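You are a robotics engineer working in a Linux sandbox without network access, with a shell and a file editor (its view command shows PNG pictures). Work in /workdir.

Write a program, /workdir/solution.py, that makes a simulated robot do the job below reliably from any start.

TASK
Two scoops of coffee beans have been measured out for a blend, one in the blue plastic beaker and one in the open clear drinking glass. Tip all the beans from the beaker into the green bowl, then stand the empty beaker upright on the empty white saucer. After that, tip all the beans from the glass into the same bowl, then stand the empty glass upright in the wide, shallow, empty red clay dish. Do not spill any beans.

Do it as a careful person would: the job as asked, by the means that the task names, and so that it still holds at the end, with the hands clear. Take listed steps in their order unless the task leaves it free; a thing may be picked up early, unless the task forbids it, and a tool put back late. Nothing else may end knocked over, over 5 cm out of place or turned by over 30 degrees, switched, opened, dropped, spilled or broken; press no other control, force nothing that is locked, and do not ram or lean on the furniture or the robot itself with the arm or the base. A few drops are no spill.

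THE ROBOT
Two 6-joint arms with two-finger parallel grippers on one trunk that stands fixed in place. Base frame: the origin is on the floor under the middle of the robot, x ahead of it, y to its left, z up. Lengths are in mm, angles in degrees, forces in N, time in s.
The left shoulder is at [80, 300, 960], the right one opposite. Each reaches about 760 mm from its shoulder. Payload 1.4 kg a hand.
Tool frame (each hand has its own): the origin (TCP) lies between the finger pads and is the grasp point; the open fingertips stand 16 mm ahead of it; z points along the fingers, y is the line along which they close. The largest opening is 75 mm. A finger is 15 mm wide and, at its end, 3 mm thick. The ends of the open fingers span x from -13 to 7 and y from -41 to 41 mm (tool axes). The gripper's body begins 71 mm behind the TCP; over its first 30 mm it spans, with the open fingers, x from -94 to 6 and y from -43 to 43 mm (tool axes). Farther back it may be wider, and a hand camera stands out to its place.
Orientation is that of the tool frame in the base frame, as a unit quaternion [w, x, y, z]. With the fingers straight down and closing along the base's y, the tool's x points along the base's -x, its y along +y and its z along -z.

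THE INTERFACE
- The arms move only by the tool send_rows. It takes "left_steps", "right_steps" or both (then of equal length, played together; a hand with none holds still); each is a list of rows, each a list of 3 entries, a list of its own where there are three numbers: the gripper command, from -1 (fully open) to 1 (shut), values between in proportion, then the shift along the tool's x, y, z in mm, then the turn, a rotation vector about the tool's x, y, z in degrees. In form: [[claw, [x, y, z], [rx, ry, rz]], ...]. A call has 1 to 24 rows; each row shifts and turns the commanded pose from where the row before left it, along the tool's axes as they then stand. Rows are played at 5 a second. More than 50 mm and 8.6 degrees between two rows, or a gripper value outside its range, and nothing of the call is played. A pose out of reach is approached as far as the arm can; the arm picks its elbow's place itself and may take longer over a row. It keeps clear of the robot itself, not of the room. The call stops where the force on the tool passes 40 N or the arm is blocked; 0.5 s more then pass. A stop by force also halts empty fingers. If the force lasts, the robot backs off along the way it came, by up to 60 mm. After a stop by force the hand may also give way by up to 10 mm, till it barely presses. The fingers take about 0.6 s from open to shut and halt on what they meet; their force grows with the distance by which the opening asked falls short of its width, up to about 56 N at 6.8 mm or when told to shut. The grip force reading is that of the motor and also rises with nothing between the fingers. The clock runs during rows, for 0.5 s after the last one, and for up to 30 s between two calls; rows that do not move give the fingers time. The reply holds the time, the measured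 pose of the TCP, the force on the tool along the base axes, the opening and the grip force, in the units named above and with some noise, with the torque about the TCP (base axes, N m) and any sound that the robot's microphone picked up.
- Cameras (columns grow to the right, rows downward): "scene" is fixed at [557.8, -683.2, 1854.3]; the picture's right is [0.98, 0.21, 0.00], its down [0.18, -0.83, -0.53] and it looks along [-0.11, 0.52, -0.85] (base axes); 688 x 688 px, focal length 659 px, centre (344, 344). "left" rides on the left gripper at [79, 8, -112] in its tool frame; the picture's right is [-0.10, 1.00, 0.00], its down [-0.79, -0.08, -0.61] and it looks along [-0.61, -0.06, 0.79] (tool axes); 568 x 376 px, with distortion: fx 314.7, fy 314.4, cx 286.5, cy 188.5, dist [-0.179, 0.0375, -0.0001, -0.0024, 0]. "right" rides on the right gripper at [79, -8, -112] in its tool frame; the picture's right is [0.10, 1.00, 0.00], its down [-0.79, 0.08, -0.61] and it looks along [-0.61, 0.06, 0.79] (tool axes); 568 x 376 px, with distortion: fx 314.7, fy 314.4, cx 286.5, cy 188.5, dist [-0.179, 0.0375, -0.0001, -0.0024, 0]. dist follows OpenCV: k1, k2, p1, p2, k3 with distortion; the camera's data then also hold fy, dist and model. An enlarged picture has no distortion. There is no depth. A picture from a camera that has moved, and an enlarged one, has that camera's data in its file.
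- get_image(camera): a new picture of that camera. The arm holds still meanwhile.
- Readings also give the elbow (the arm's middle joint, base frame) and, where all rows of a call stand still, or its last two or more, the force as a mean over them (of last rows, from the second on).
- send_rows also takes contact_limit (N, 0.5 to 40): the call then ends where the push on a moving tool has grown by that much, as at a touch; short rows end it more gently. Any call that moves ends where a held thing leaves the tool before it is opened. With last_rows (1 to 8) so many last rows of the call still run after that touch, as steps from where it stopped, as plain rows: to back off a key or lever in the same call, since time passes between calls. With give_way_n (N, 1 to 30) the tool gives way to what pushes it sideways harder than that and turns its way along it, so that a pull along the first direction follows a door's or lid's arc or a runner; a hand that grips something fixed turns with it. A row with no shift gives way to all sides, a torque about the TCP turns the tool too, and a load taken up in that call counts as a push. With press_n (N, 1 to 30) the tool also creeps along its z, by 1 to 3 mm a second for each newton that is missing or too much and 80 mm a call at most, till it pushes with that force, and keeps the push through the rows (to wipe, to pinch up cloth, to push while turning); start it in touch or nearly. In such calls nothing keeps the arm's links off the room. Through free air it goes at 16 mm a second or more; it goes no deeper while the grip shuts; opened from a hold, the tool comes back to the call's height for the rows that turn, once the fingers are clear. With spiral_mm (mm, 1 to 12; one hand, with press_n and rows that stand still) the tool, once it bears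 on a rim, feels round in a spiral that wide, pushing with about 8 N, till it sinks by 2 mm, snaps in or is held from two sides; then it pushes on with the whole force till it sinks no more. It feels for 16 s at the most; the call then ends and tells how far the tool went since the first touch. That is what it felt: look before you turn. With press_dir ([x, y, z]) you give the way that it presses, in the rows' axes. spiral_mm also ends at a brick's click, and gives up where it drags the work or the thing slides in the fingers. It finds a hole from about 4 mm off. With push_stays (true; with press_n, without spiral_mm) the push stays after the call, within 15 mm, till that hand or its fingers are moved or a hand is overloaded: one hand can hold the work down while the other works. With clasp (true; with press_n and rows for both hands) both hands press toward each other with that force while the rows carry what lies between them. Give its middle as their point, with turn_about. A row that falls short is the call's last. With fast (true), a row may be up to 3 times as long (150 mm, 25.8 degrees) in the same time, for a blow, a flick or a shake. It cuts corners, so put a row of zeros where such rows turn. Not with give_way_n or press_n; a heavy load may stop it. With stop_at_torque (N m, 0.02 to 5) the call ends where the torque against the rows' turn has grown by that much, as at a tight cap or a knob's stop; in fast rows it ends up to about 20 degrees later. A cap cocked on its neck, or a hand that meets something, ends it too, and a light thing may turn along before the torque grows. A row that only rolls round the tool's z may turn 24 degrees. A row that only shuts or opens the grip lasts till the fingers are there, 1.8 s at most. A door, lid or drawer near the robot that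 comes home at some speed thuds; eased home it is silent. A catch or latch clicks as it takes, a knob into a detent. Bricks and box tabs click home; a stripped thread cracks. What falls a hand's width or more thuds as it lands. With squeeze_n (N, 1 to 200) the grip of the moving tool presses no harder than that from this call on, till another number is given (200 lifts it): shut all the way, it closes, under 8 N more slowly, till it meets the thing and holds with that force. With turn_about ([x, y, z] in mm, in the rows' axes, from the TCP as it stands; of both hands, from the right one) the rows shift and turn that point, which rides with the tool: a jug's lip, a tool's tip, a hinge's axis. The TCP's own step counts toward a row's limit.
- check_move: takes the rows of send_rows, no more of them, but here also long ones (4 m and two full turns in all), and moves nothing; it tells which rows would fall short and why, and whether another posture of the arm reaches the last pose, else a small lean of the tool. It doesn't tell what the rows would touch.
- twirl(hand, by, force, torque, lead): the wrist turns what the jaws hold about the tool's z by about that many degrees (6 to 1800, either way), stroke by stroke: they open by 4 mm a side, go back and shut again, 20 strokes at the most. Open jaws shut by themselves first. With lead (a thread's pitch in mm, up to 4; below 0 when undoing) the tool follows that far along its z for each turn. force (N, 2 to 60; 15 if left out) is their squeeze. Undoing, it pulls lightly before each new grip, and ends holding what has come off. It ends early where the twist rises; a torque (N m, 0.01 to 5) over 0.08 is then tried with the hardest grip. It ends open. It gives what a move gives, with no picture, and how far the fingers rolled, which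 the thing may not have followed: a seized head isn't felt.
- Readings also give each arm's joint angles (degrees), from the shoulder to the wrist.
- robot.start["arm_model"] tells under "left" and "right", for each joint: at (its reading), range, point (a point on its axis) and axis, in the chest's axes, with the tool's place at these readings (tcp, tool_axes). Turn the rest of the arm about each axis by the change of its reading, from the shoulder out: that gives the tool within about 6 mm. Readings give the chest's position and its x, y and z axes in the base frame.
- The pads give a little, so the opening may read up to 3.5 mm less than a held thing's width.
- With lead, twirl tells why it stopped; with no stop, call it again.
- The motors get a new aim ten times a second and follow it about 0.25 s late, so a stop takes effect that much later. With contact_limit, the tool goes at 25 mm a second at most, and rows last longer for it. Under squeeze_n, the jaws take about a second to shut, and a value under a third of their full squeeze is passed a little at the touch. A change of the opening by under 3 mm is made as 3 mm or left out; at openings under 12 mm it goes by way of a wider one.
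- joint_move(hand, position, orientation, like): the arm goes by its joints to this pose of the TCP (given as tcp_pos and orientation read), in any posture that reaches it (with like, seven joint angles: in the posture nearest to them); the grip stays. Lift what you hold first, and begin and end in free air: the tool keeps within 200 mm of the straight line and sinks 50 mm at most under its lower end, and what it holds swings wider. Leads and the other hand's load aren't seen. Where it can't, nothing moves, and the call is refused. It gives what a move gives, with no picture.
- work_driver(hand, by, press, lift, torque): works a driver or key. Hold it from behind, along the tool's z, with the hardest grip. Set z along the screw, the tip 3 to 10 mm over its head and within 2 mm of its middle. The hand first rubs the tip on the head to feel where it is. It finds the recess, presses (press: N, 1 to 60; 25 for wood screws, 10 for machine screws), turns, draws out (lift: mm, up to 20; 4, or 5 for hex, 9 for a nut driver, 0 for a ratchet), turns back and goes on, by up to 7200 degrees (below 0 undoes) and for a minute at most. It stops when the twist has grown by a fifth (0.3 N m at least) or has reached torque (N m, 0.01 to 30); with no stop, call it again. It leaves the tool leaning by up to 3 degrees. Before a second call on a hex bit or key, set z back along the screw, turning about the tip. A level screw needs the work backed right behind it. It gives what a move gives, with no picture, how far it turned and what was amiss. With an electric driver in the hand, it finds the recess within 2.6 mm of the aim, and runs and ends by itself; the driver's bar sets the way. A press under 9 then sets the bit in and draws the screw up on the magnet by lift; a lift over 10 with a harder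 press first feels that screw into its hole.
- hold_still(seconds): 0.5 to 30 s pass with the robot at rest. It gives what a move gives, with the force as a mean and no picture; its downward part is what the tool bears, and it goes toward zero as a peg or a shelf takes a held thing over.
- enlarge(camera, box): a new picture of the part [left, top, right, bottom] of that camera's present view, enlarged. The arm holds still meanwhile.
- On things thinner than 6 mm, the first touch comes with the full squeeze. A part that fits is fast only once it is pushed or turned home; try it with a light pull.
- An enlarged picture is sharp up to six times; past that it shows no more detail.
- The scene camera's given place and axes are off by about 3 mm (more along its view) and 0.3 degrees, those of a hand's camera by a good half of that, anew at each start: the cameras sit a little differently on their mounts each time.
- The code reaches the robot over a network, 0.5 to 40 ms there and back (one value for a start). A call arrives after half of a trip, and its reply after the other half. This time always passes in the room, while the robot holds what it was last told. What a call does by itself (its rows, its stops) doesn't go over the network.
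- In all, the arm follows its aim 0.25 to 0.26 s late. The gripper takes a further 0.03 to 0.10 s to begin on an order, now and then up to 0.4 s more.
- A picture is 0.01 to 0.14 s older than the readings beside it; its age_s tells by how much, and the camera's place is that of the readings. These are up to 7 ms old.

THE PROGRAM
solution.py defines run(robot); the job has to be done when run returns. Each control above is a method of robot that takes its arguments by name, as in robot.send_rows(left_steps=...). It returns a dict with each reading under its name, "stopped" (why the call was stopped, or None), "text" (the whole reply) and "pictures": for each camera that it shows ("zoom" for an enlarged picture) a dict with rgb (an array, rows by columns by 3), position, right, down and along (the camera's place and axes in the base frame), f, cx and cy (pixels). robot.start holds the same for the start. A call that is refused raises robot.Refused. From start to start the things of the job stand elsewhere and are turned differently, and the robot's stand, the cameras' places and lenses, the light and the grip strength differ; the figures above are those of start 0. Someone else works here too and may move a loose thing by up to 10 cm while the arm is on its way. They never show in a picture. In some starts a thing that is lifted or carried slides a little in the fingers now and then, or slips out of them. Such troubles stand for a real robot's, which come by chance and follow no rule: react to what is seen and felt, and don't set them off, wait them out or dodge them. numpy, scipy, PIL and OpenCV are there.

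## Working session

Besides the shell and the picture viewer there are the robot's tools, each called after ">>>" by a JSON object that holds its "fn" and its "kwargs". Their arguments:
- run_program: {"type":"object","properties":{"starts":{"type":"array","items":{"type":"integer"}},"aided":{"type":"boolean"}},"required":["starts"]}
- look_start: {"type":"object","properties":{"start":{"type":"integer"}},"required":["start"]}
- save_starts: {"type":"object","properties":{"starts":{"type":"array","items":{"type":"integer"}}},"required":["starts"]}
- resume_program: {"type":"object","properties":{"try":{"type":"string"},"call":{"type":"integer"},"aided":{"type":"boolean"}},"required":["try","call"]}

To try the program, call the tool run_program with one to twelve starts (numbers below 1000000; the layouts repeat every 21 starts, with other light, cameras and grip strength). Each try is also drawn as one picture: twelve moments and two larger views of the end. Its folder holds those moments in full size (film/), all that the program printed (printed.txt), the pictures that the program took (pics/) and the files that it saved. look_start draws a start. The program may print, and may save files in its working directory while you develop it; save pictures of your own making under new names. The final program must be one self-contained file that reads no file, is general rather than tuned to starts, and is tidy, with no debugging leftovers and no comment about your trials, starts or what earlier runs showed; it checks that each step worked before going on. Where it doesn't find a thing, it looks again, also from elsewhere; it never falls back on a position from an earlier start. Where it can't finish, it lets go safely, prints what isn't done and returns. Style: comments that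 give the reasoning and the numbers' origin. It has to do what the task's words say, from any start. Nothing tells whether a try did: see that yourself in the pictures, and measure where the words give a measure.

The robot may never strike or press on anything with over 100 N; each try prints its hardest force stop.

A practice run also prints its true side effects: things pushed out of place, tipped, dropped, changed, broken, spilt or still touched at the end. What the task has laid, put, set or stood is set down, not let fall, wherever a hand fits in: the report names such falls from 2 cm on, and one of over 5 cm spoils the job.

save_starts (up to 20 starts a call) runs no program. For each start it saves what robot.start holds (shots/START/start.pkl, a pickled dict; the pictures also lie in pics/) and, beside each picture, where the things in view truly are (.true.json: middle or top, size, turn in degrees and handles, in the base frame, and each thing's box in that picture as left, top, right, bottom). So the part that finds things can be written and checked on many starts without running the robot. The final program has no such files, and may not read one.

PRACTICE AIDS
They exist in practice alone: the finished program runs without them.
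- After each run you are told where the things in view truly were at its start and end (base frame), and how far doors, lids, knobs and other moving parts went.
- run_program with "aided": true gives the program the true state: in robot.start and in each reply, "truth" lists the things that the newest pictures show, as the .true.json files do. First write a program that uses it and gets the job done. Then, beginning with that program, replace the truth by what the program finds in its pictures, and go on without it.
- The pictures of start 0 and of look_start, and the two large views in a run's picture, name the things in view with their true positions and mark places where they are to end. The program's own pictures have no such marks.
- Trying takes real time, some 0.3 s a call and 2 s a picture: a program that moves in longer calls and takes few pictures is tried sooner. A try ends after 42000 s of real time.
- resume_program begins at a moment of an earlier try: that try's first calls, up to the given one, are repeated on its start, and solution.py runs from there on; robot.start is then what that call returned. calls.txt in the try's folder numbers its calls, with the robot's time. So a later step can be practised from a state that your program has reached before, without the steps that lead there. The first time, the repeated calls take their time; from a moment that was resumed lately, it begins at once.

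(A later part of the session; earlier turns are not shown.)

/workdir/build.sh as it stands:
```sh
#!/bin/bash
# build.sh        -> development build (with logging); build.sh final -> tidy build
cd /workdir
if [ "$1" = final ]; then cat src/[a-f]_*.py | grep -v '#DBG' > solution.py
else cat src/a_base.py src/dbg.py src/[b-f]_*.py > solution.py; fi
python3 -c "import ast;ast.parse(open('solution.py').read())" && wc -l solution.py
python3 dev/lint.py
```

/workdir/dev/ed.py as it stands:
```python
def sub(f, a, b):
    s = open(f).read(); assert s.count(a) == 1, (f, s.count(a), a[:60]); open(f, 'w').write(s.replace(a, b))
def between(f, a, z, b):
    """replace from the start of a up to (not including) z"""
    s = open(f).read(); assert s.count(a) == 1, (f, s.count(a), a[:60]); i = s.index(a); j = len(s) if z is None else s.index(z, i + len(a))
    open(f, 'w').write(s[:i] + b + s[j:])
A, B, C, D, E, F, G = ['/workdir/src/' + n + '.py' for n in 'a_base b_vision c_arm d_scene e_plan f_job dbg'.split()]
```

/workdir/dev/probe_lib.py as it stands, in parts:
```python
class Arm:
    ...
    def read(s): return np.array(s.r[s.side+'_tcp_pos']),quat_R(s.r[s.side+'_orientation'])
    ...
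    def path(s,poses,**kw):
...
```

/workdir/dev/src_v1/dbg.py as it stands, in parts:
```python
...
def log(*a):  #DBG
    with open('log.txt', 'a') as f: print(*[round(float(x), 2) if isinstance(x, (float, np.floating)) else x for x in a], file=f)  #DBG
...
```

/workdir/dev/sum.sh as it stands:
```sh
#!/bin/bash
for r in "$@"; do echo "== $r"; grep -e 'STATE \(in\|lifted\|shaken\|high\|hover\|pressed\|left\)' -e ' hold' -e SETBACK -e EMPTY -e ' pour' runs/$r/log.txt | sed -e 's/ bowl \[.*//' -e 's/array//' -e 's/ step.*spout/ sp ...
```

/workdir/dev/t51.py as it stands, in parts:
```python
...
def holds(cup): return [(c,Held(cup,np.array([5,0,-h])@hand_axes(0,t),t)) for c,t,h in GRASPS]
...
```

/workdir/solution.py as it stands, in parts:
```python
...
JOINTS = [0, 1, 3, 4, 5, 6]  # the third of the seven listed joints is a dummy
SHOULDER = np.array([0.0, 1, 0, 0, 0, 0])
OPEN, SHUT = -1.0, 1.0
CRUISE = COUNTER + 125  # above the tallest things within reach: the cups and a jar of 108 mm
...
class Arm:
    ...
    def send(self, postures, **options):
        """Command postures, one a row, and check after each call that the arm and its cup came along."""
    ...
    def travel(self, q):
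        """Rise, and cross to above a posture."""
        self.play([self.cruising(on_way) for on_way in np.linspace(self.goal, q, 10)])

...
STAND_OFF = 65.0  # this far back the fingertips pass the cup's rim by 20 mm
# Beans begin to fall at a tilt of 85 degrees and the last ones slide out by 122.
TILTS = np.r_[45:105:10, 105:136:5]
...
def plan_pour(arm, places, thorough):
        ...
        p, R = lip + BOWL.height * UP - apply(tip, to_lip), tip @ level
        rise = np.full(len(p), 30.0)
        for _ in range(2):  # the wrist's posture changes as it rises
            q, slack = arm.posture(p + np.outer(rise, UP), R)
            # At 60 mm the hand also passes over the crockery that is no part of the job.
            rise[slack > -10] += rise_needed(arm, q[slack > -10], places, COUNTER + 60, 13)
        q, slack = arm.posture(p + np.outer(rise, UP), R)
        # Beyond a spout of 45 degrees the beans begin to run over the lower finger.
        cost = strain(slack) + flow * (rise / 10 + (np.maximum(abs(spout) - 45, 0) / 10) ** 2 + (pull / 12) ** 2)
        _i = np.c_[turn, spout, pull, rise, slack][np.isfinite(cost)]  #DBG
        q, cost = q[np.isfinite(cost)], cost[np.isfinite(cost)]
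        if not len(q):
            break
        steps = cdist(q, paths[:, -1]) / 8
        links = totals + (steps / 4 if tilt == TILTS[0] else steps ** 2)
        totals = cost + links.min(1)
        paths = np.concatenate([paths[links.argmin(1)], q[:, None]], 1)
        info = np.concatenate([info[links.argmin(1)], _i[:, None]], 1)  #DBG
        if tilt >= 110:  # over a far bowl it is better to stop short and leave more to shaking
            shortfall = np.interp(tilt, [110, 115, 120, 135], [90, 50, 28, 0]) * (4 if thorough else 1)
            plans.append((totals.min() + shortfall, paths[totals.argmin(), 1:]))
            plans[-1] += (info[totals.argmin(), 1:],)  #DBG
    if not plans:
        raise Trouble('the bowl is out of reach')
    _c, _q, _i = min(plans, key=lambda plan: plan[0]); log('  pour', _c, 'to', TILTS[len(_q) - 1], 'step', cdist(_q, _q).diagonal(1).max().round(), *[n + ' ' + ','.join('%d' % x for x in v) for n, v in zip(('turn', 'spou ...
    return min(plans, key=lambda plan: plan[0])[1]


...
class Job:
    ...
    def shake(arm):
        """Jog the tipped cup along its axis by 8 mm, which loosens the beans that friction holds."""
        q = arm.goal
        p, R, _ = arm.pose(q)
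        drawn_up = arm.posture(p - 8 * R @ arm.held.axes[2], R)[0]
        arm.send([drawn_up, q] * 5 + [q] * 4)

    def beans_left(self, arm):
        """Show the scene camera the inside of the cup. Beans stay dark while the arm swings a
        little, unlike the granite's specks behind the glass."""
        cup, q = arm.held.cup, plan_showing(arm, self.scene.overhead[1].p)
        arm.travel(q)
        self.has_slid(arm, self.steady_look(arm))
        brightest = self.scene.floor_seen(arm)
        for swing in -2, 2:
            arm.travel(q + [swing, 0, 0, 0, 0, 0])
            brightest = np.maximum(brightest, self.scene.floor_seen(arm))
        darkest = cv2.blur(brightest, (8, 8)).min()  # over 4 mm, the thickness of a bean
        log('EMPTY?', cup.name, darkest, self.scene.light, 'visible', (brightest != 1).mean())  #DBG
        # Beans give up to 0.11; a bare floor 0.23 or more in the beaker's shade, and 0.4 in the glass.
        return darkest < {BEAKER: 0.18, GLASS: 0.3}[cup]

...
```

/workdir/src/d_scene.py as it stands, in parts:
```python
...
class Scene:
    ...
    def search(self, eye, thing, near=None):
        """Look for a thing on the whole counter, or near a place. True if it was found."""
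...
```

View /workdir/pics/t52g.png

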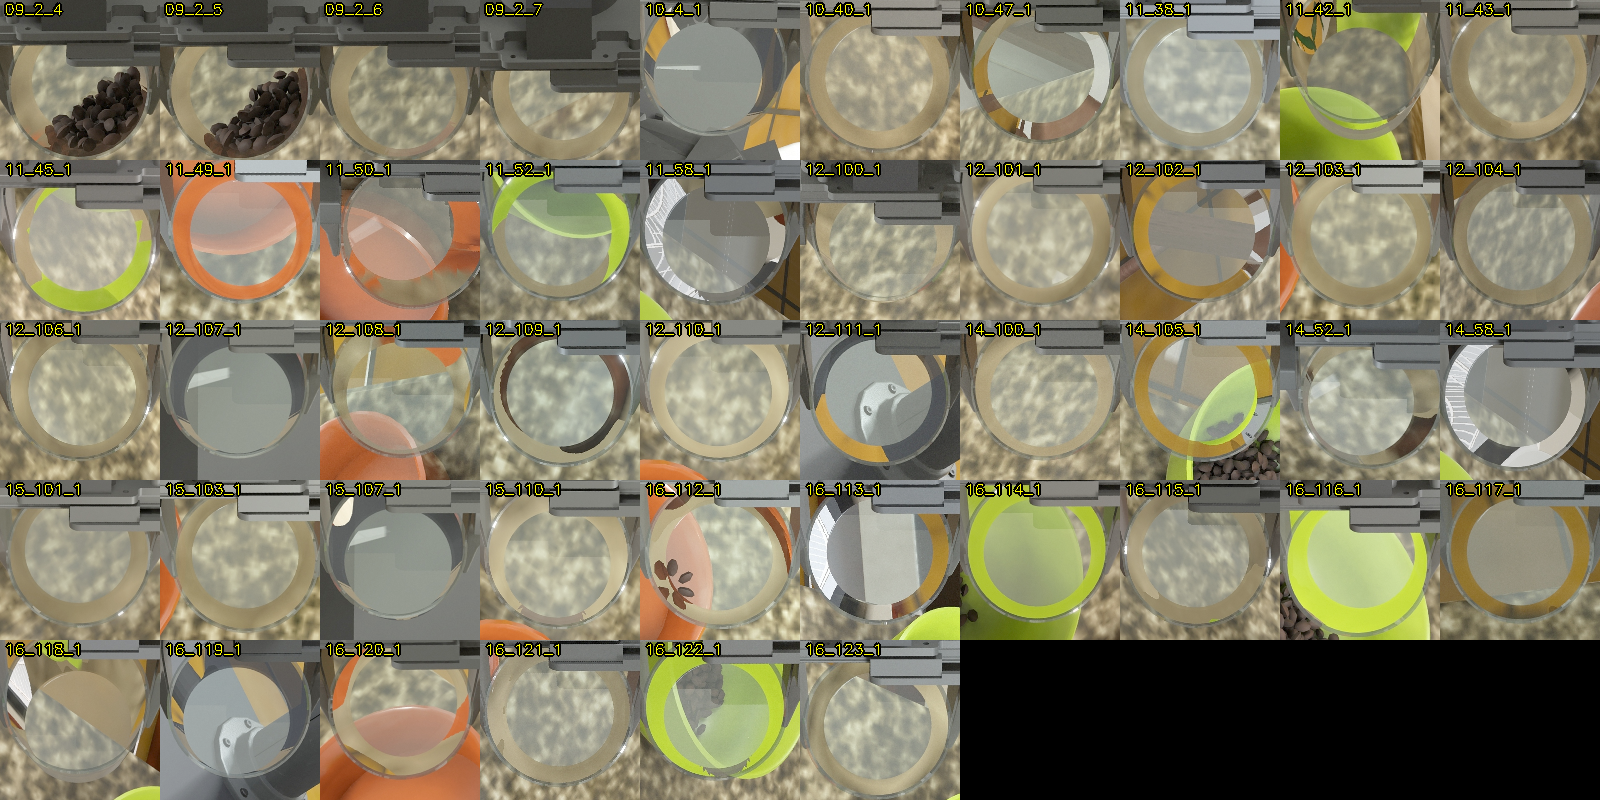

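View /workdir/pics/t52b.png

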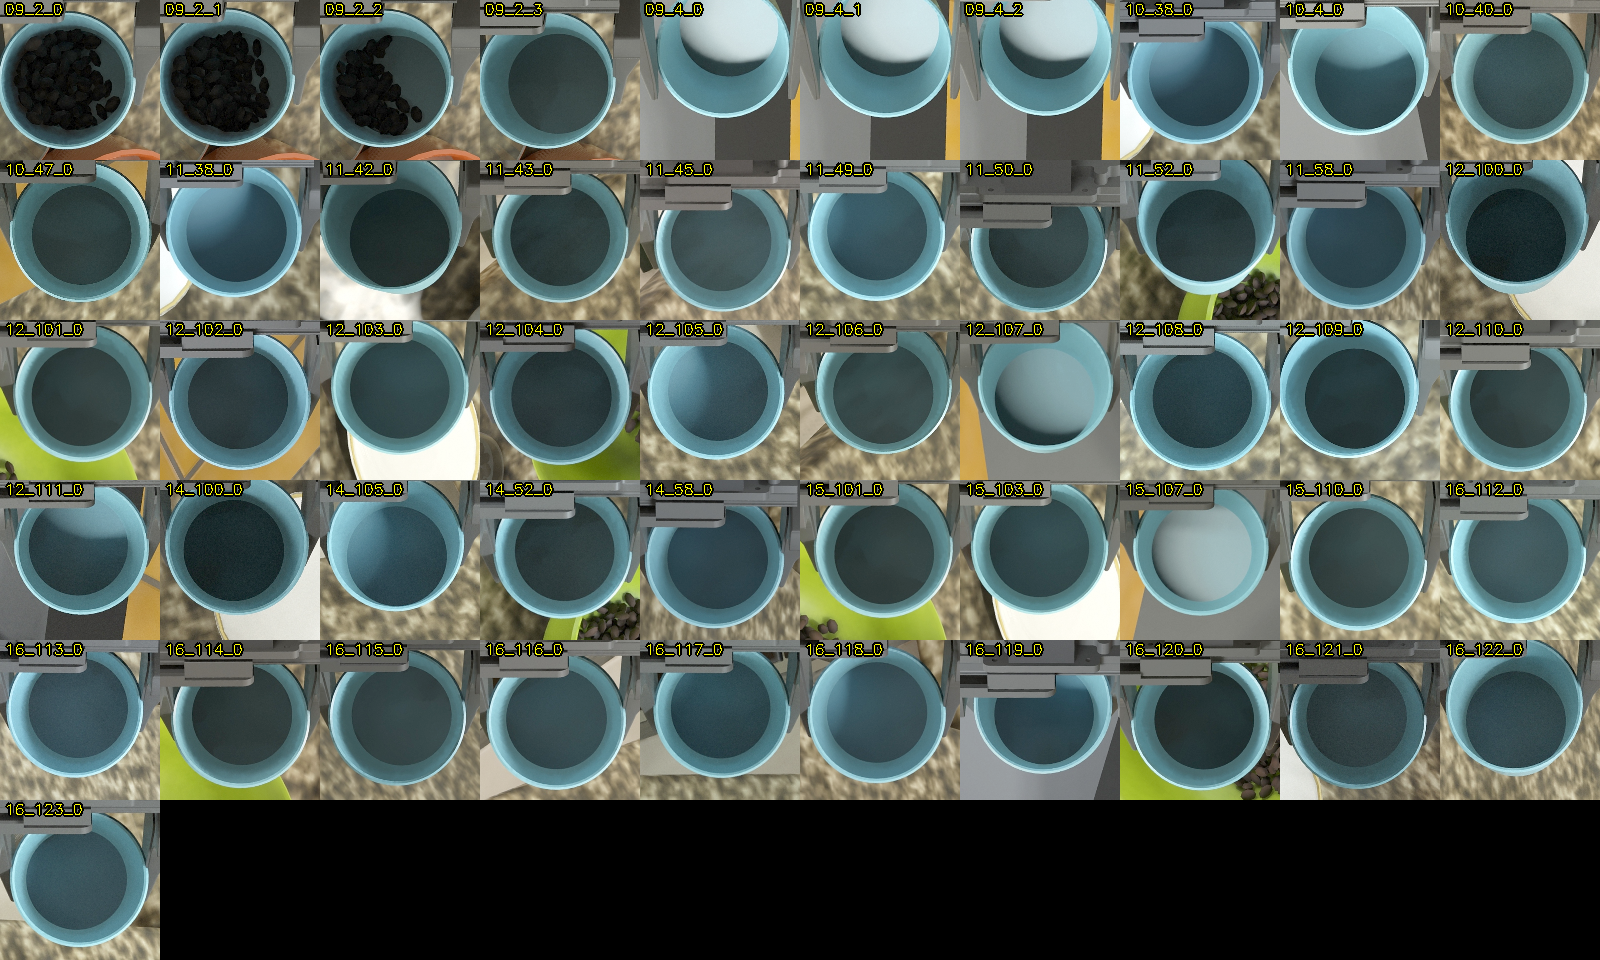

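```bash
cd /workdir && cp -r src dev/src_v2 && python3 - <<'EOF'
exec(open('/workdir/dev/ed.py').read())
between(F,'''        """Jog the tipped cup along''','''    def beans_left''','''        """Jog the tipped cup to and fro, which loosens the beans that friction holds. The soft arm
        makes little of such quick rows: they take about 30 mm to stir a bean, and these are 40."""
        swings = np.r_[0.5, -0.8, 1.1, -1.5, [1.9, -1.9] * 7, np.zeros(5)]
        arm.send(arm.goal + np.outer(swings, SWING))

''')
sub(C,"SHOULDER = np.array([0.0, 1, 0, 0, 0, 0])\n","SWING, SHOULDER = np.eye(6)[:2]  # the joints that turn the whole arm sideways and downward\n")
sub(F,"arm.travel(q + [swing, 0, 0, 0, 0, 0])","arm.travel(q + swing * SWING)")
sub(E,"and the last ones slide out by 122.","and the last ones slide out by 127.")
sub(E,"(np.maximum(abs(spout) - 45, 0) / 10) ** 2","(np.maximum(abs(spout) - 45, 0) / 12) ** 3")
sub(E,"np.interp(tilt, [110, 115, 120, 135], [90, 50, 28, 0]) * (4 if thorough else 1)","np.interp(tilt, [110, 125, 130, 135], [110, 25, 8, 0]) * (5 if thorough else 1)")
EOF
OMP_NUM_THREADS=1 python3 dev/t51.py 3 4 5 7 16 18 19 | sed 's/ r95 [0-9]* r115 [0-9]*//g'
cat > dev/short.py <<'EOF'

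_plan, _left, _shake = plan_pour, Job.beans_left, Job.shake
N = {}
def plan_pour(arm, places, thorough):
    n = N.get(arm.held.cup, 0); path = _plan(arm, places, False)
    return path[:list(TILTS).index((110, 115)[n]) + 1] if n < 2 else path
def _l(self, arm):
    r = _left(self, arm); N[arm.held.cup] = self.pours[arm.held.cup]
    return self.pours[arm.held.cup] < 3 or r
Job.beans_left = _l
Job.shake = staticmethod(lambda arm: _shake(arm) if N.get(arm.held.cup, 0) >= 2 else arm.send([arm.goal] * 5))
EOF
./build.sh; cat dev/short.py >> solution.py
```

```text
 3 l d658 p28 ->125 | 120 c98 rE 54 way -85 sp 50 | 125 c88 rE 61 way 75 sp 55 | 130 c156 rE 77 way -170 sp 80 | 135 c151 rE 92 way -170 sp 80
 3 r d579 p28 ->135 | 120 c83 rE 34 way 100 sp 25 | 125 c57 rE 39 way 100 sp 25 | 130 c43 rE 42 way 95 sp 25 | 135 c40 rE 57 way 85 sp 35
 4 l d637 p28 ->130 | 120 c90 rE 50 way -90 sp 45 | 125 c66 rE 55 way -85 sp 45 | 130 c59 rE 60 way -80 sp 45 | 135 c150 rE 92 way -170 sp 80
 4 r d660 p28 ->120 | 120 c99 rE 55 way 80 sp 55 | 125 c163 rE 70 way 165 sp 80 | 130 c155 rE 76 way 170 sp 80 | 135 c150 rE 90 way 170 sp 80
 5 l d667 p28 ->120 | 120 c103 rE 57 way -85 sp 55 | 125 c164 rE 72 way -165 sp 80 | 130 c155 rE 77 way -170 sp 80 | 135 c151 rE 91 way -170 sp 80
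 5 r d585 p28 ->135 | 120 c83 rE 33 way 100 sp 25 | 125 c58 rE 43 way 95 sp 30 | 130 c43 rE 42 way 95 sp 25 | 135 c40 rE 57 way 85 sp 35
 7 l d623 p28 ->130 | 120 c88 rE 37 way -100 sp 30 | 125 c65 rE 55 way -85 sp 45 | 130 c54 rE 60 way -80 sp 45 | 135 c57 rE 61 way 80 sp 40
 7 r d636 p28 ->130 | 120 c89 rE 49 way 90 sp 45 | 125 c65 rE 54 way 85 sp 45 | 130 c58 rE 58 way 80 sp 45 | 135 c149 rE 90 way 170 sp 80
16 l d637 p28 ->130 | 120 c90 rE 50 way -90 sp 45 | 125 c67 rE 55 way -85 sp 45 | 130 c60 rE 60 way -80 sp 45 | 135 c151 rE 92 way -170 sp 80
16 r d657 p28 ->125 | 120 c97 rE 52 way 85 sp 50 | 125 c87 rE 60 way 75 sp 55 | 130 c154 rE 76 way 170 sp 80 | 135 c150 rE 90 way 170 sp 80
18 l d656 p28 ->125 | 120 c97 rE 54 way -85 sp 50 | 125 c85 rE 61 way -75 sp 55 | 130 c155 rE 77 way -170 sp 80 | 135 c151 rE 92 way -170 sp 80
18 r d664 p28 ->120 | 120 c102 rE 52 way 90 sp 50 | 125 c164 rE 70 way 165 sp 80 | 130 c155 rE 76 way 170 sp 80 | 135 c151 rE 90 way 170 sp 80
19 l d691 p28 ->115 | 120 c182 rE 68 way -165 sp 80 | 125 c167 rE 72 way -165 sp 80 | 130 c160 rE 76 way -165 sp 80 | 135 c159 rE 99 way -160 sp 85
19 r d632 p28 ->130 | 120 c89 rE 49 way 90 sp 45 | 125 c65 rE 54 way 85 sp 45 | 130 c55 rE 58 way -80 sp 45 | 135 c150 rE 91 way 170 sp 80
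1272 solution.py
unknown attrs set() | unused ['time', 'REC'] []
```

>>> {"fn": "run_program", "kwargs": {"starts": [112,19,4,100,107,120,102,114], "aided": true}}

```text
start 112: the program ran to its end; ended at 432 s after 437 calls; force stops 0; side effects: none; picture: runs/018_start112/film.png
truly, at the start (base frame, mm): tooth mug middle [507.0, 241.0, 945.0], turned -71.0 degrees; green bowl middle [613.0, 14.0, 938.0], turned -160.0 degrees; saucer middle [640.0, 230.0, 908.0], turned 1.0 degrees; juice glass middle [564.0, -142.0, 945.0], turned 103.0 degrees; clay dish middle [567.0, -288.0, 918.0], turned -7.0 degrees; linen top drawer middle [601.0, -310.0, 738.0], slid to 0.0 (shut 0.0, open 270.0); cutlery top drawer middle [602.0, 300.0, 760.0], slid to 0.0 (shut 0.0, open 270.0); cutlery second drawer middle [602.0, 300.0, 597.0], slid to 0.0 (shut 0.0, open 270.0); linen middle drawer middle [597.0, -310.0, 512.0], slid to -0.0 (shut 0.0, open 270.0); spray bottle middle [300.0, 720.0, 1035.0], turned 90.0 degrees; jar of coffee beans middle [800.0, -150.0, 954.0], turned -90.0 degrees; lid of the coffee beans jar middle [800.0, -150.0, 1004.0], turned -90.0 degrees
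truly, at the end (base frame, mm): tooth mug middle [639.0, 225.0, 950.0], turned -71.0 degrees; green bowl middle [613.0, 14.0, 938.0], turned -160.0 degrees; saucer middle [640.0, 230.0, 908.0], turned 1.0 degrees; juice glass middle [566.0, -288.0, 949.0], turned 87.0 degrees; clay dish middle [567.0, -288.0, 918.0], turned -7.0 degrees; spray bottle trigger middle [300.0, 683.0, 1125.0], turned to -0.0 degrees (shut 0.0, open 20.0); spray bottle middle [300.0, 720.0, 1035.0], turned 90.0 degrees; oven temperature dial middle [203.0, 657.0, 795.0], turned to 0.0 degrees (shut 0.0, open 260.0); croquette middle [63.0, 740.0, 915.0], turned 91.0 degrees; croquette middle [28.0, 738.0, 916.0], turned 91.0 degrees; plate of croquettes middle [30.0, 740.0, 908.0], turned 90.0 degrees; croquette middle [-7.0, 740.0, 914.0], turned 94.0 degrees; deep fryer heat dial middle [185.0, 883.0, 990.0], turned to 270.0 degrees (shut 270.0, open 0.0); oven mode dial middle [-137.0, 657.0, 795.0], turned to 0.0 degrees (shut 0.0, open 270.0)
truly, parts that move: linen top drawer slides from 0 (shut) to 270 (open) mm: 0 at the start, 0 to 0 on the way, 0 at the end; cutlery top drawer slides from 0 (shut) to 270 (open) mm: 0 at the start, 0 to 0 on the way, 0 at the end; cutlery second drawer slides from 0 (shut) to 270 (open) mm: 0 at the start, 0 to 0 on the way, 0 at the end; linen middle drawer slides from 0 (shut) to 270 (open) mm: -0 at the start, -0 to -0 on the way, -0 at the end; spray bottle trigger turns from 0 (shut) to 20 (open) degrees: -0 at the start, -0 to -0 on the way, -0 at the end; deep fryer heat dial turns from 270 (shut) to 0 (open) degrees: 270 at the start, 270 to 270 on the way, 270 at the end; oven temperature dial turns from 0 (shut) to 260 (open) degrees: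 0 at the start, 0 to 0 on the way, 0 at the end; oven mode dial turns from 0 (shut) to 270 (open) degrees: 0 at the start, 0 to 0 on the way, 0 at the end
Done: the beans are in the bowl, and both cups stand in their places.

start 19: the program ran to its end; ended at 408 s after 441 calls; force stops 0; side effects: none; picture: runs/018_start19/film.png
truly, at the start (base frame, mm): tooth mug middle [520.0, 75.0, 945.0], turned -12.0 degrees; green bowl middle [647.0, -65.0, 938.0], turned 83.0 degrees; saucer middle [596.0, 334.0, 908.0], turned -37.0 degrees; juice glass middle [511.0, -174.0, 945.0], turned -77.0 degrees; clay dish middle [639.0, -341.0, 918.0], turned -76.0 degrees; cutlery top drawer middle [602.0, 350.0, 760.0], slid to 0.0 (shut 0.0, open 270.0); linen top drawer middle [601.0, -260.0, 738.0], slid to 0.0 (shut 0.0, open 270.0); cutlery second drawer middle [602.0, 350.0, 597.0], slid to 0.0 (shut 0.0, open 270.0); sauce bowl middle [770.0, 310.0, 930.0], turned 90.0 degrees; small clay dish middle [760.0, 470.0, 920.0], turned 90.0 degrees; orange half middle [790.0, -440.0, 930.0], turned 90.0 degrees; tomato middle [800.0, 180.0, 928.0], turned 88.0 degrees; linen middle drawer middle [597.0, -260.0, 512.0], slid to -0.0 (shut 0.0, open 270.0); tomato middle [802.0, 121.0, 926.0], turned 93.0 degrees
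truly, at the end (base frame, mm): tooth mug middle [596.0, 334.0, 950.0], turned 29.0 degrees; green bowl middle [647.0, -71.0, 938.0], turned 83.0 degrees; saucer middle [596.0, 334.0, 908.0], turned -37.0 degrees; juice glass middle [637.0, -342.0, 949.0], turned -101.0 degrees; clay dish middle [639.0, -341.0, 918.0], turned -76.0 degrees
truly, parts that move: cutlery top drawer slides from 0 (shut) to 270 (open) mm: 0 at the start, 0 to 0 on the way, 0 at the end; linen top drawer slides from 0 (shut) to 270 (open) mm: 0 at the start, 0 to 0 on the way, 0 at the end; cutlery second drawer slides from 0 (shut) to 270 (open) mm: 0 at the start, 0 to 0 on the way, 0 at the end; linen middle drawer slides from 0 (shut) to 270 (open) mm: -0 at the start, -0 to -0 on the way, -0 at the end; oven temperature dial turns from 0 (shut) to 260 (open) degrees: 0 at the start, 0 to 0 on the way, 0 at the end
Done: the beans are in the bowl, and both cups stand in their places.

start 4: the program ran to its end; ended at 746 s after 762 calls; force stops 0; side effects: none; picture: runs/018_start4/film.png
truly, at the start (base frame, mm): tooth mug middle [502.0, 78.0, 945.0], turned -12.0 degrees; green bowl middle [634.0, 25.0, 938.0], turned 94.0 degrees; saucer middle [591.0, 349.0, 908.0], turned -144.0 degrees; juice glass middle [545.0, -120.0, 945.0], turned -20.0 degrees; clay dish middle [622.0, -271.0, 918.0], turned -30.0 degrees; cutlery top drawer middle [602.0, 350.0, 760.0], slid to 0.0 (shut 0.0, open 270.0); linen top drawer middle [601.0, -260.0, 738.0], slid to 0.0 (shut 0.0, open 270.0); cutlery second drawer middle [602.0, 350.0, 597.0], slid to 0.0 (shut 0.0, open 270.0); sauce bowl middle [770.0, 310.0, 930.0], turned 90.0 degrees; small clay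 dish middle [760.0, 470.0, 920.0], turned 90.0 degrees; orange half middle [790.0, -440.0, 930.0], turned 90.0 degrees; tomato middle [800.0, 180.0, 928.0], turned 88.0 degrees; linen middle drawer middle [597.0, -260.0, 512.0], slid to -0.0 (shut 0.0, open 270.0); tomato middle [802.0, 121.0, 926.0], turned 93.0 degrees
truly, at the end (base frame, mm): tooth mug middle [594.0, 349.0, 950.0], turned 30.0 degrees; green bowl middle [634.0, 25.0, 938.0], turned 94.0 degrees; saucer middle [591.0, 349.0, 908.0], turned -143.0 degrees; juice glass middle [623.0, -271.0, 949.0], turned -45.0 degrees; clay dish middle [622.0, -271.0, 918.0], turned -30.0 degrees
truly, parts that move: cutlery top drawer slides from 0 (shut) to 270 (open) mm: 0 at the start, 0 to 0 on the way, 0 at the end; linen top drawer slides from 0 (shut) to 270 (open) mm: 0 at the start, 0 to 0 on the way, 0 at the end; cutlery second drawer slides from 0 (shut) to 270 (open) mm: 0 at the start, 0 to 0 on the way, 0 at the end; linen middle drawer slides from 0 (shut) to 270 (open) mm: -0 at the start, -0 to -0 on the way, -0 at the end; spray bottle trigger turns from 0 (shut) to 20 (open) degrees: -0 at the start, -0 to -0 on the way, -0 at the end; oven temperature dial turns from 0 (shut) to 260 (open) degrees: 0 at the start, 0 to 0 on the way, 0 at the end
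Looking again: the glass slipped out of the fingers.
Looking again: the glass has slid too far and needs a new grip.
Looking again: the glass has slid too far and needs a new grip.
Looking again: the glass has slid too far and needs a new grip.
Looking again: the glass has slid too far and needs a new grip.
Looking again: the glass has been moved.
Done: the beans are in the bowl, and both cups stand in their places.

start 100: the program ran to its end; ended at 572 s after 585 calls; force stops 0; side effects: juice glass tipped; picture: runs/018_start100/film.png
truly, at the start (base frame, mm): tooth mug middle [513.0, 161.0, 945.0], turned 168.0 degrees; green bowl middle [633.0, 22.0, 938.0], turned -179.0 degrees; saucer middle [568.0, 293.0, 908.0], turned 80.0 degrees; juice glass middle [619.0, -124.0, 945.0], turned 67.0 degrees; clay dish middle [529.0, -273.0, 918.0], turned 65.0 degrees; cutlery top drawer middle [602.0, 350.0, 760.0], slid to 0.0 (shut 0.0, open 270.0); linen top drawer middle [601.0, -260.0, 738.0], slid to 0.0 (shut 0.0, open 270.0); cutlery second drawer middle [602.0, 350.0, 597.0], slid to 0.0 (shut 0.0, open 270.0); sauce bowl middle [770.0, 310.0, 930.0], turned 90.0 degrees; tomato middle [800.0, 180.0, 928.0], turned 88.0 degrees; tomato middle [802.0, 121.0, 926.0], turned 93.0 degrees
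truly, at the end (base frame, mm): tooth mug middle [570.0, 292.0, 950.0], turned -180.0 degrees; green bowl middle [641.0, 27.0, 938.0], turned 176.0 degrees; saucer middle [568.0, 293.0, 908.0], turned 80.0 degrees; juice glass middle [486.0, -116.0, 931.0], turned 111.0 degrees; clay dish middle [529.0, -273.0, 918.0], turned 65.0 degrees
truly, parts that move: cutlery top drawer slides from 0 (shut) to 270 (open) mm: 0 at the start, 0 to 0 on the way, 0 at the end; linen top drawer slides from 0 (shut) to 270 (open) mm: 0 at the start, 0 to 0 on the way, 0 at the end; cutlery second drawer slides from 0 (shut) to 270 (open) mm: 0 at the start, 0 to 0 on the way, 0 at the end
Looking again: the bowl has been moved.
Looking again: the glass has slid too far and needs a new grip.
Looking again: the glass has slid too far and needs a new grip.
Looking again: the arm bears on something.
Giving up: the hand has no room for the glass at [763.  36.].
Not sure: the beans from the glass have not been seen in the bowl.
Not done: the glass has not been seen standing on the dish.

start 107: the program ran to its end; ended at 550 s after 552 calls; force stops 0; side effects: none; picture: runs/018_start107/film.png
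truly, at the start (base frame, mm): tooth mug middle [623.0, 114.0, 945.0], turned -89.0 degrees; green bowl middle [560.0, -12.0, 938.0], turned -176.0 degrees; saucer middle [566.0, 339.0, 908.0], turned -173.0 degrees; juice glass middle [493.0, -197.0, 945.0], turned -66.0 degrees; clay dish middle [581.0, -356.0, 918.0], turned -129.0 degrees; cutlery top drawer middle [602.0, 350.0, 760.0], slid to 0.0 (shut 0.0, open 270.0); linen top drawer middle [601.0, -260.0, 738.0], slid to 0.0 (shut 0.0, open 270.0); cutlery second drawer middle [602.0, 350.0, 597.0], slid to 0.0 (shut 0.0, open 270.0); sauce bowl middle [770.0, 310.0, 930.0], turned 90.0 degrees; orange half middle [790.0, -440.0, 930.0], turned 90.0 degrees; tomato middle [800.0, 180.0, 928.0], turned 88.0 degrees; linen middle drawer middle [597.0, -260.0, 512.0], slid to -0.0 (shut 0.0, open 270.0); tomato middle [802.0, 121.0, 926.0], turned 93.0 degrees
truly, at the end (base frame, mm): tooth mug middle [570.0, 336.0, 950.0], turned -47.0 degrees; green bowl middle [560.0, -12.0, 938.0], turned -176.0 degrees; saucer middle [566.0, 339.0, 908.0], turned -173.0 degrees; juice glass middle [582.0, -354.0, 949.0], turned -83.0 degrees; clay dish middle [581.0, -356.0, 918.0], turned -129.0 degrees; oven temperature dial middle [203.0, 707.0, 795.0], turned to 0.0 degrees (shut 0.0, open 260.0); croquette middle [28.0, 788.0, 916.0], turned 91.0 degrees; plate of croquettes middle [30.0, 790.0, 908.0], turned 90.0 degrees; croquette middle [-7.0, 790.0, 914.0], turned 94.0 degrees
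truly, parts that move: cutlery top drawer slides from 0 (shut) to 270 (open) mm: 0 at the start, 0 to 0 on the way, 0 at the end; linen top drawer slides from 0 (shut) to 270 (open) mm: 0 at the start, 0 to 0 on the way, 0 at the end; cutlery second drawer slides from 0 (shut) to 270 (open) mm: 0 at the start, 0 to 0 on the way, 0 at the end; linen middle drawer slides from 0 (shut) to 270 (open) mm: -0 at the start, -0 to -0 on the way, -0 at the end; oven temperature dial turns from 0 (shut) to 260 (open) degrees: 0 at the start, 0 to 0 on the way, 0 at the end; spray bottle trigger turns from 0 (shut) to 20 (open) degrees: -0 at the start, -0 to -0 on the way, -0 at the end
Looking again: the beaker has slid too far and needs a new grip.
Looking again: the glass has slid too far and needs a new grip.
Done: the beans are in the bowl, and both cups stand in their places.

start 120: the program ran to its end; ended at 432 s after 454 calls; force stops 0; side effects: none; picture: runs/018_start120/film.png
truly, at the start (base frame, mm): tooth mug middle [518.0, 154.0, 945.0], turned 26.0 degrees; green bowl middle [534.0, -28.0, 938.0], turned -178.0 degrees; saucer middle [634.0, 183.0, 908.0], turned 91.0 degrees; juice glass middle [620.0, -200.0, 945.0], turned -95.0 degrees; clay dish middle [539.0, -360.0, 918.0], turned 110.0 degrees; cutlery top drawer middle [602.0, 250.0, 760.0], slid to 0.0 (shut 0.0, open 270.0); linen top drawer middle [601.0, -360.0, 738.0], slid to 0.0 (shut 0.0, open 270.0); cutlery second drawer middle [602.0, 250.0, 597.0], slid to 0.0 (shut 0.0, open 270.0); sauce bowl middle [770.0, 210.0, 930.0], turned 90.0 degrees
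truly, at the end (base frame, mm): tooth mug middle [632.0, 183.0, 950.0], turned 32.0 degrees; green bowl middle [534.0, -28.0, 938.0], turned -177.0 degrees; saucer middle [634.0, 183.0, 908.0], turned 91.0 degrees; juice glass middle [543.0, -357.0, 949.0], turned -112.0 degrees; clay dish middle [539.0, -360.0, 918.0], turned 110.0 degrees
truly, parts that move: cutlery top drawer slides from 0 (shut) to 270 (open) mm: 0 at the start, 0 to 0 on the way, 0 at the end; linen top drawer slides from 0 (shut) to 270 (open) mm: 0 at the start, 0 to 0 on the way, 0 at the end; cutlery second drawer slides from 0 (shut) to 270 (open) mm: 0 at the start, 0 to 0 on the way, 0 at the end
Done: the beans are in the bowl, and both cups stand in their places.

start 102: the program ran to its end; ended at 426 s after 443 calls; force stops 0; side effects: none; picture: runs/018_start102/film.png
truly, at the start (base frame, mm): tooth mug middle [571.0, 204.0, 945.0], turned -59.0 degrees; green bowl middle [648.0, 8.0, 938.0], turned 48.0 degrees; saucer middle [690.0, 200.0, 908.0], turned 90.0 degrees; juice glass middle [538.0, -166.0, 945.0], turned 129.0 degrees; clay dish middle [618.0, -310.0, 918.0], turned -89.0 degrees; cutlery top drawer middle [652.0, 300.0, 760.0], slid to 0.0 (shut 0.0, open 270.0); linen top drawer middle [651.0, -310.0, 738.0], slid to 0.0 (shut 0.0, open 270.0); cutlery second drawer middle [652.0, 300.0, 597.0], slid to 0.0 (shut 0.0, open 270.0); sauce bowl middle [820.0, 260.0, 930.0], turned 90.0 degrees; linen middle drawer middle [647.0, -310.0, 512.0], slid to -0.0 (shut 0.0, open 270.0)
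truly, at the end (base frame, mm): tooth mug middle [696.0, 199.0, 950.0], turned -58.0 degrees; green bowl middle [648.0, 2.0, 938.0], turned 48.0 degrees; saucer middle [690.0, 200.0, 908.0], turned 90.0 degrees; juice glass middle [619.0, -310.0, 949.0], turned 112.0 degrees; clay dish middle [618.0, -310.0, 918.0], turned -89.0 degrees
truly, parts that move: cutlery top drawer slides from 0 (shut) to 270 (open) mm: 0 at the start, 0 to 0 on the way, 0 at the end; linen top drawer slides from 0 (shut) to 270 (open) mm: 0 at the start, 0 to 0 on the way, 0 at the end; cutlery second drawer slides from 0 (shut) to 270 (open) mm: 0 at the start, 0 to 0 on the way, 0 at the end; linen middle drawer slides from 0 (shut) to 270 (open) mm: -0 at the start, -0 to -0 on the way, -0 at the end
Done: the beans are in the bowl, and both cups stand in their places.

start 114: the program ran to its end; ended at 425 s after 445 calls; force stops 0; side effects: none; picture: runs/018_start114/film.png
truly, at the start (base frame, mm): tooth mug middle [605.0, 112.0, 945.0], turned -2.0 degrees; green bowl middle [600.0, -20.0, 938.0], turned 90.0 degrees; saucer middle [532.0, 257.0, 908.0], turned 123.0 degrees; juice glass middle [505.0, -165.0, 945.0], turned -36.0 degrees; clay dish middle [595.0, -338.0, 918.0], turned -44.0 degrees; cutlery top drawer middle [602.0, 300.0, 760.0], slid to 0.0 (shut 0.0, open 270.0); linen top drawer middle [601.0, -310.0, 738.0], slid to 0.0 (shut 0.0, open 270.0); cutlery second drawer middle [602.0, 300.0, 597.0], slid to 0.0 (shut 0.0, open 270.0); sauce bowl middle [770.0, 260.0, 930.0], turned 90.0 degrees; small clay dish middle [760.0, 420.0, 920.0], turned 90.0 degrees; linen middle drawer middle [597.0, -310.0, 512.0], slid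 to -0.0 (shut 0.0, open 270.0); jar of coffee beans middle [800.0, -150.0, 954.0], turned -90.0 degrees; orange half middle [790.0, -490.0, 930.0], turned 90.0 degrees; tomato middle [800.0, 130.0, 928.0], turned 88.0 degrees; lid of the coffee beans jar middle [800.0, -150.0, 1004.0], turned -90.0 degrees; piece of cured cheese middle [836.0, 396.0, 919.0], turned -150.0 degrees
truly, at the end (base frame, mm): tooth mug middle [531.0, 256.0, 950.0], turned 18.0 degrees; green bowl middle [600.0, -20.0, 938.0], turned 90.0 degrees; saucer middle [532.0, 257.0, 908.0], turned 123.0 degrees; juice glass middle [594.0, -335.0, 949.0], turned -57.0 degrees; clay dish middle [595.0, -338.0, 918.0], turned -44.0 degrees
truly, parts that move: cutlery top drawer slides from 0 (shut) to 270 (open) mm: 0 at the start, 0 to 0 on the way, 0 at the end; linen top drawer slides from 0 (shut) to 270 (open) mm: 0 at the start, 0 to 0 on the way, 0 at the end; cutlery second drawer slides from 0 (shut) to 270 (open) mm: 0 at the start, 0 to 0 on the way, 0 at the end; linen middle drawer slides from 0 (shut) to 270 (open) mm: -0 at the start, -0 to -0 on the way, -0 at the end
Done: the beans are in the bowl, and both cups stand in their places.
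```

```bash
cd /workdir && for s in 19 102 100; do echo == $s; python3 - $s <<'EOF'
import sys,re
last=None;prev=''
for i,l in enumerate(open(f'runs/018_start{sys.argv[1]}/log.txt')):
    if l.startswith('STATE'):
        m=re.search(r'bowl (\[.*)',l)
        if m:
            if last and m.group(1)!=last: print('   prev',prev[:190]);print(i,re.sub(' +',' ',l.strip())[:200])
            last=m.group(1)
        prev=str(i)+' '+re.sub(' +',' ',l.strip())
EOF
done; dev/sum.sh 018_start100 | tail -62
```

```text
== 19
   prev 161 STATE tilt (array([-1.5, 1.9, 9.1]), 114, [607.0, -97.0, 1069.0], [1011.0, 1127.0]) believed [-0.2 0. 8.7] 114.71 bowl [[647.0, -65.0, 938.0], 83.0]
163 STATE shaken (array([-4.6, 1. , 7.7]), 114, [608.0, -94.0, 1057.0], [999.0, 1115.0]) believed [-0.2 0. 8.7] 115.18 bowl [[647.0, -71.0, 938.0], 83.0]
== 102
   prev 161 STATE tilt (array([ 4.7, 1.1, 11.7]), 126, [610.0, -17.0, 1084.0], [1029.0, 1139.0]) believed [3.6 0. 9. ] 124.45 bowl [[648.0, 8.0, 938.0], 48.0]
163 STATE shaken (array([ 1.8, -0.1, 9.9]), 126, [614.0, -17.0, 1088.0], [1034.0, 1143.0]) believed [3.6 0. 9. ] 124.56 bowl [[649.0, 3.0, 938.0], 50.0]
   prev 368 STATE tilt (array([4.3, 1.3, 9.1]), 125, [641.0, -41.0, 1093.0], [1029.0, 1157.0]) believed [1.8 0. 6.7] 124.82 bowl [[649.0, 3.0, 938.0], 50.0]
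370 STATE shaken (array([4.4, 2.3, 8.6]), 126, [641.0, -42.0, 1092.0], [1028.0, 1156.0]) believed [1.8 0. 6.7] 125.4 bowl [[648.0, 2.0, 938.0], 48.0]
== 100
   prev 168 STATE tilt (array([4.5, 1.4, 4.9]), 130, [621.0, 64.0, 1091.0], [1028.0, 1154.0]) believed [4.8 0. 7.1] 130.12 bowl [[633.0, 22.0, 938.0], -179.0]
170 STATE shaken (array([ 3.3, -0.4, 6.4]), 131, [622.0, 65.0, 1078.0], [1015.0, 1142.0]) believed [4.8 0. 7.1] 131.05 bowl [[641.0, 27.0, 938.0], 176.0]
 hold beaker [45.1 0. 29.7] 29.37 rating 0.71
STATE lifted (([ 7.7, -1.1, 7. ]), 4, [508.0, 162.0, 1075.0], [1028.0, 1123.0]) believed [5.9 0. 7.6] 6.38
 pour 59.92 to 130 spout -60,-50,-40,-45,-50 rise 59,18,33,48,65
 hold beaker [47.3 -0.8 27.8] 26.37 rating 0.76
STATE shaken (([ 7.3, -0.8, 7.9]), 111, [669.0, 64.0, 1063.0], [1005.0, 1121.0]) believed [7. 0. 7.8] 112.01
 hold beaker [45.1 -0.8 30.2] 29.37 rating 0.77
EMPTY? beaker 0.07 66.0 visible 0.49
 pour 58.36 to 130 spout -60,-50,-40,-45,-50 rise 59,18,33,48,65
 hold beaker [44.6 -0.8 27.8] 26.37 rating 0.81
STATE shaken (([ 4.1, -0.4, 7.2]), 116, [658.0, 63.0, 1072.0], [1012.0, 1132.0]) believed [4.3 0. 7.8] 117.07
 hold beaker [41.4 -0.8 31.5] 32.37 rating 0.78
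EMPTY? beaker 0.06 66.0 visible 0.52
 pour 69.78 to 125 spout -70,-50,-40,-45,-45 rise 71,20,36,50,59
 hold beaker [44. -0.8 27.8] 27.37 rating 0.79
 pour 53.27 to 130 spout -60,-50,-40,-45,-50 rise 62,17,29,44,62
 hold beaker [44.8 -0.8 27.8] 27.37 rating 0.77
STATE shaken (([ 3.3, -0.4, 6.4]), 131, [622.0, 65.0, 1078.0], [1015.0, 1142.0]) believed [4.8 0. 7.1] 131.05
 hold beaker [42.7 -0.8 30.8] 31.37 rating 0.78
EMPTY? beaker 0.29 66.0 visible 0.48
SETBACK the bowl has been moved
STATE high (([ 4.4, -1.5, 6.2]), 2, [564.0, 292.0, 1010.0], [963.0, 1056.0]) believed [4.3 0. 7.4] 4.43
 hold beaker [43.2 -0.8 29.3] 30.37 rating 0.71
STATE hover (([ 5.8, -0.6, 6.6]), 1, [565.0, 293.0, 965.0], [919.0, 1011.0]) believed [4.4 0. 6.6] 0.33
STATE pressed (([ 4.1, -1. , 5.4]), 1, [571.0, 293.0, 951.0], [905.0, 996.0]) believed [4.4 0. 6.6] 0.4
STATE left (([-14.7, -5.1, 67. ]), 0, [570.0, 292.0, 950.0], [905.0, 995.0]) believed None 0.0
STATE in (([ 1.8, -0.2, 7.9]), 0, [619.0, -124.0, 945.0], [900.0, 990.0]) believed None 0.0
 hold glass [74.6 1.5 37.5] 27.14 rating 0.59
STATE lifted (([36.3, 0.8, 17.4]), 14, [604.0, -128.0, 1065.0], [1010.0, 1120.0]) believed [34.6 0. 17. ] 14.81
STATE high (([36.5, -0.6, 17.5]), 5, [614.0, -126.0, 1003.0], [954.0, 1052.0]) believed [34.6 0. 17. ] 6.17
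 hold glass [73.9 1.5 37.5] 27.14 rating 0.58
STATE hover (([36.1, 1.6, 18.4]), 2, [616.0, -123.0, 956.0], [909.0, 1002.0]) believed [33.8 0. 17. ] 1.28
STATE pressed (([36.5, 1. , 16.7]), 2, [619.0, -122.0, 946.0], [899.0, 993.0]) believed [33.8 0. 17. ] 0.91
STATE left (([14.8, 7.4, 77.7]), 0, [617.0, -120.0, 945.0], [900.0, 990.0]) believed None 0.0
SETBACK the glass has slid too far and needs a new grip
STATE in (([ 4. , -0.3, 7.6]), 0, [618.0, -120.0, 945.0], [900.0, 990.0]) believed None 0.0
 hold glass [44.2 -0.8 28.8] 28.04 rating 0.59
STATE lifted (([ 7.1, -5.1, 7.4]), 15, [601.0, -129.0, 1097.0], [1041.0, 1153.0]) believed [4.5 0. 7.7] 15.6
 pour 84.25 to 125 spout 65,55,45,50,50 rise 59,18,34,48,58
 hold glass [43. 0. 30.8] 28.04 rating 0.63
STATE shaken (([ 6.6, 3.9, 10.9]), 111, [669.0, -16.0, 1059.0], [1008.0, 1111.0]) believed [3.2 0. 9.7] 110.23
 hold glass [39.5 0.8 35.1] 34.04 rating 0.57
EMPTY? glass 0.51 66.0 visible 0.64
 pour 111.85 to 120 spout 80,60,50,50,50 rise 68,25,42,53,58
 hold glass [39.3 0.8 31.7] 31.04 rating 0.61
STATE shaken (([2.3, 3.3, 9.5]), 117, [656.0, -16.0, 1077.0], [1026.0, 1128.0]) believed [0.8 0. 8.5] 116.96
 hold glass [36.8 0.8 32.6] 33.04 rating 0.62
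EMPTY? glass 1.0 66.0 visible 0.56
 pour 107.76 to 120 spout 75,60,50,50,50 rise 68,25,40,50,54
 hold glass [20.1 0.8 23.2] 36.04 rating 0.58
 pour 115.69 to 120 spout 80,60,50,55,55 rise 68,29,38,47,50
 hold glass [19.7 0.8 23.6] 37.04 rating 0.56
STATE shaken (([-6.8, 2.7, 5.1]), 120, [640.0, -32.0, 1066.0], [1012.0, 1119.0]) believed [-16.2 0. -3.5] 119.72
 hold glass [13.6 0.8 26.9] 43.04 rating 0.61
EMPTY? glass 1.0 66.0 visible 0.41
STATE high (([-13.1, -2. , -2.5]), 1, [612.0, -124.0, 998.0], [952.0, 1044.0]) believed [-19.3 0. -3.8] 5.83
 hold glass [ 5.2 -0.8 31.3] 46.04 rating 0.47
STATE high (([-12.9, -2.4, -2.7]), 2, [605.0, -126.0, 996.0], [950.0, 1042.0]) believed [-26. 0. -1.1] 6.22
STATE hover (([-13.1, -2.9, -2.4]), 6, [607.0, -126.0, 955.0], [905.0, 1004.0]) believed [-26. 0. -1.1] 1.84
STATE pressed (([-14.1, -3. , -3.2]), 6, [611.0, -125.0, 948.0], [898.0, 997.0]) believed [-26. 0. -1.1] 1.65
STATE left (([-47.5, -3.1, 47.2]), 0, [606.0, -126.0, 945.0], [900.0, 990.0]) believed None 0.0
SETBACK the glass has slid too far and needs a new grip
SETBACK the arm bears on something
```

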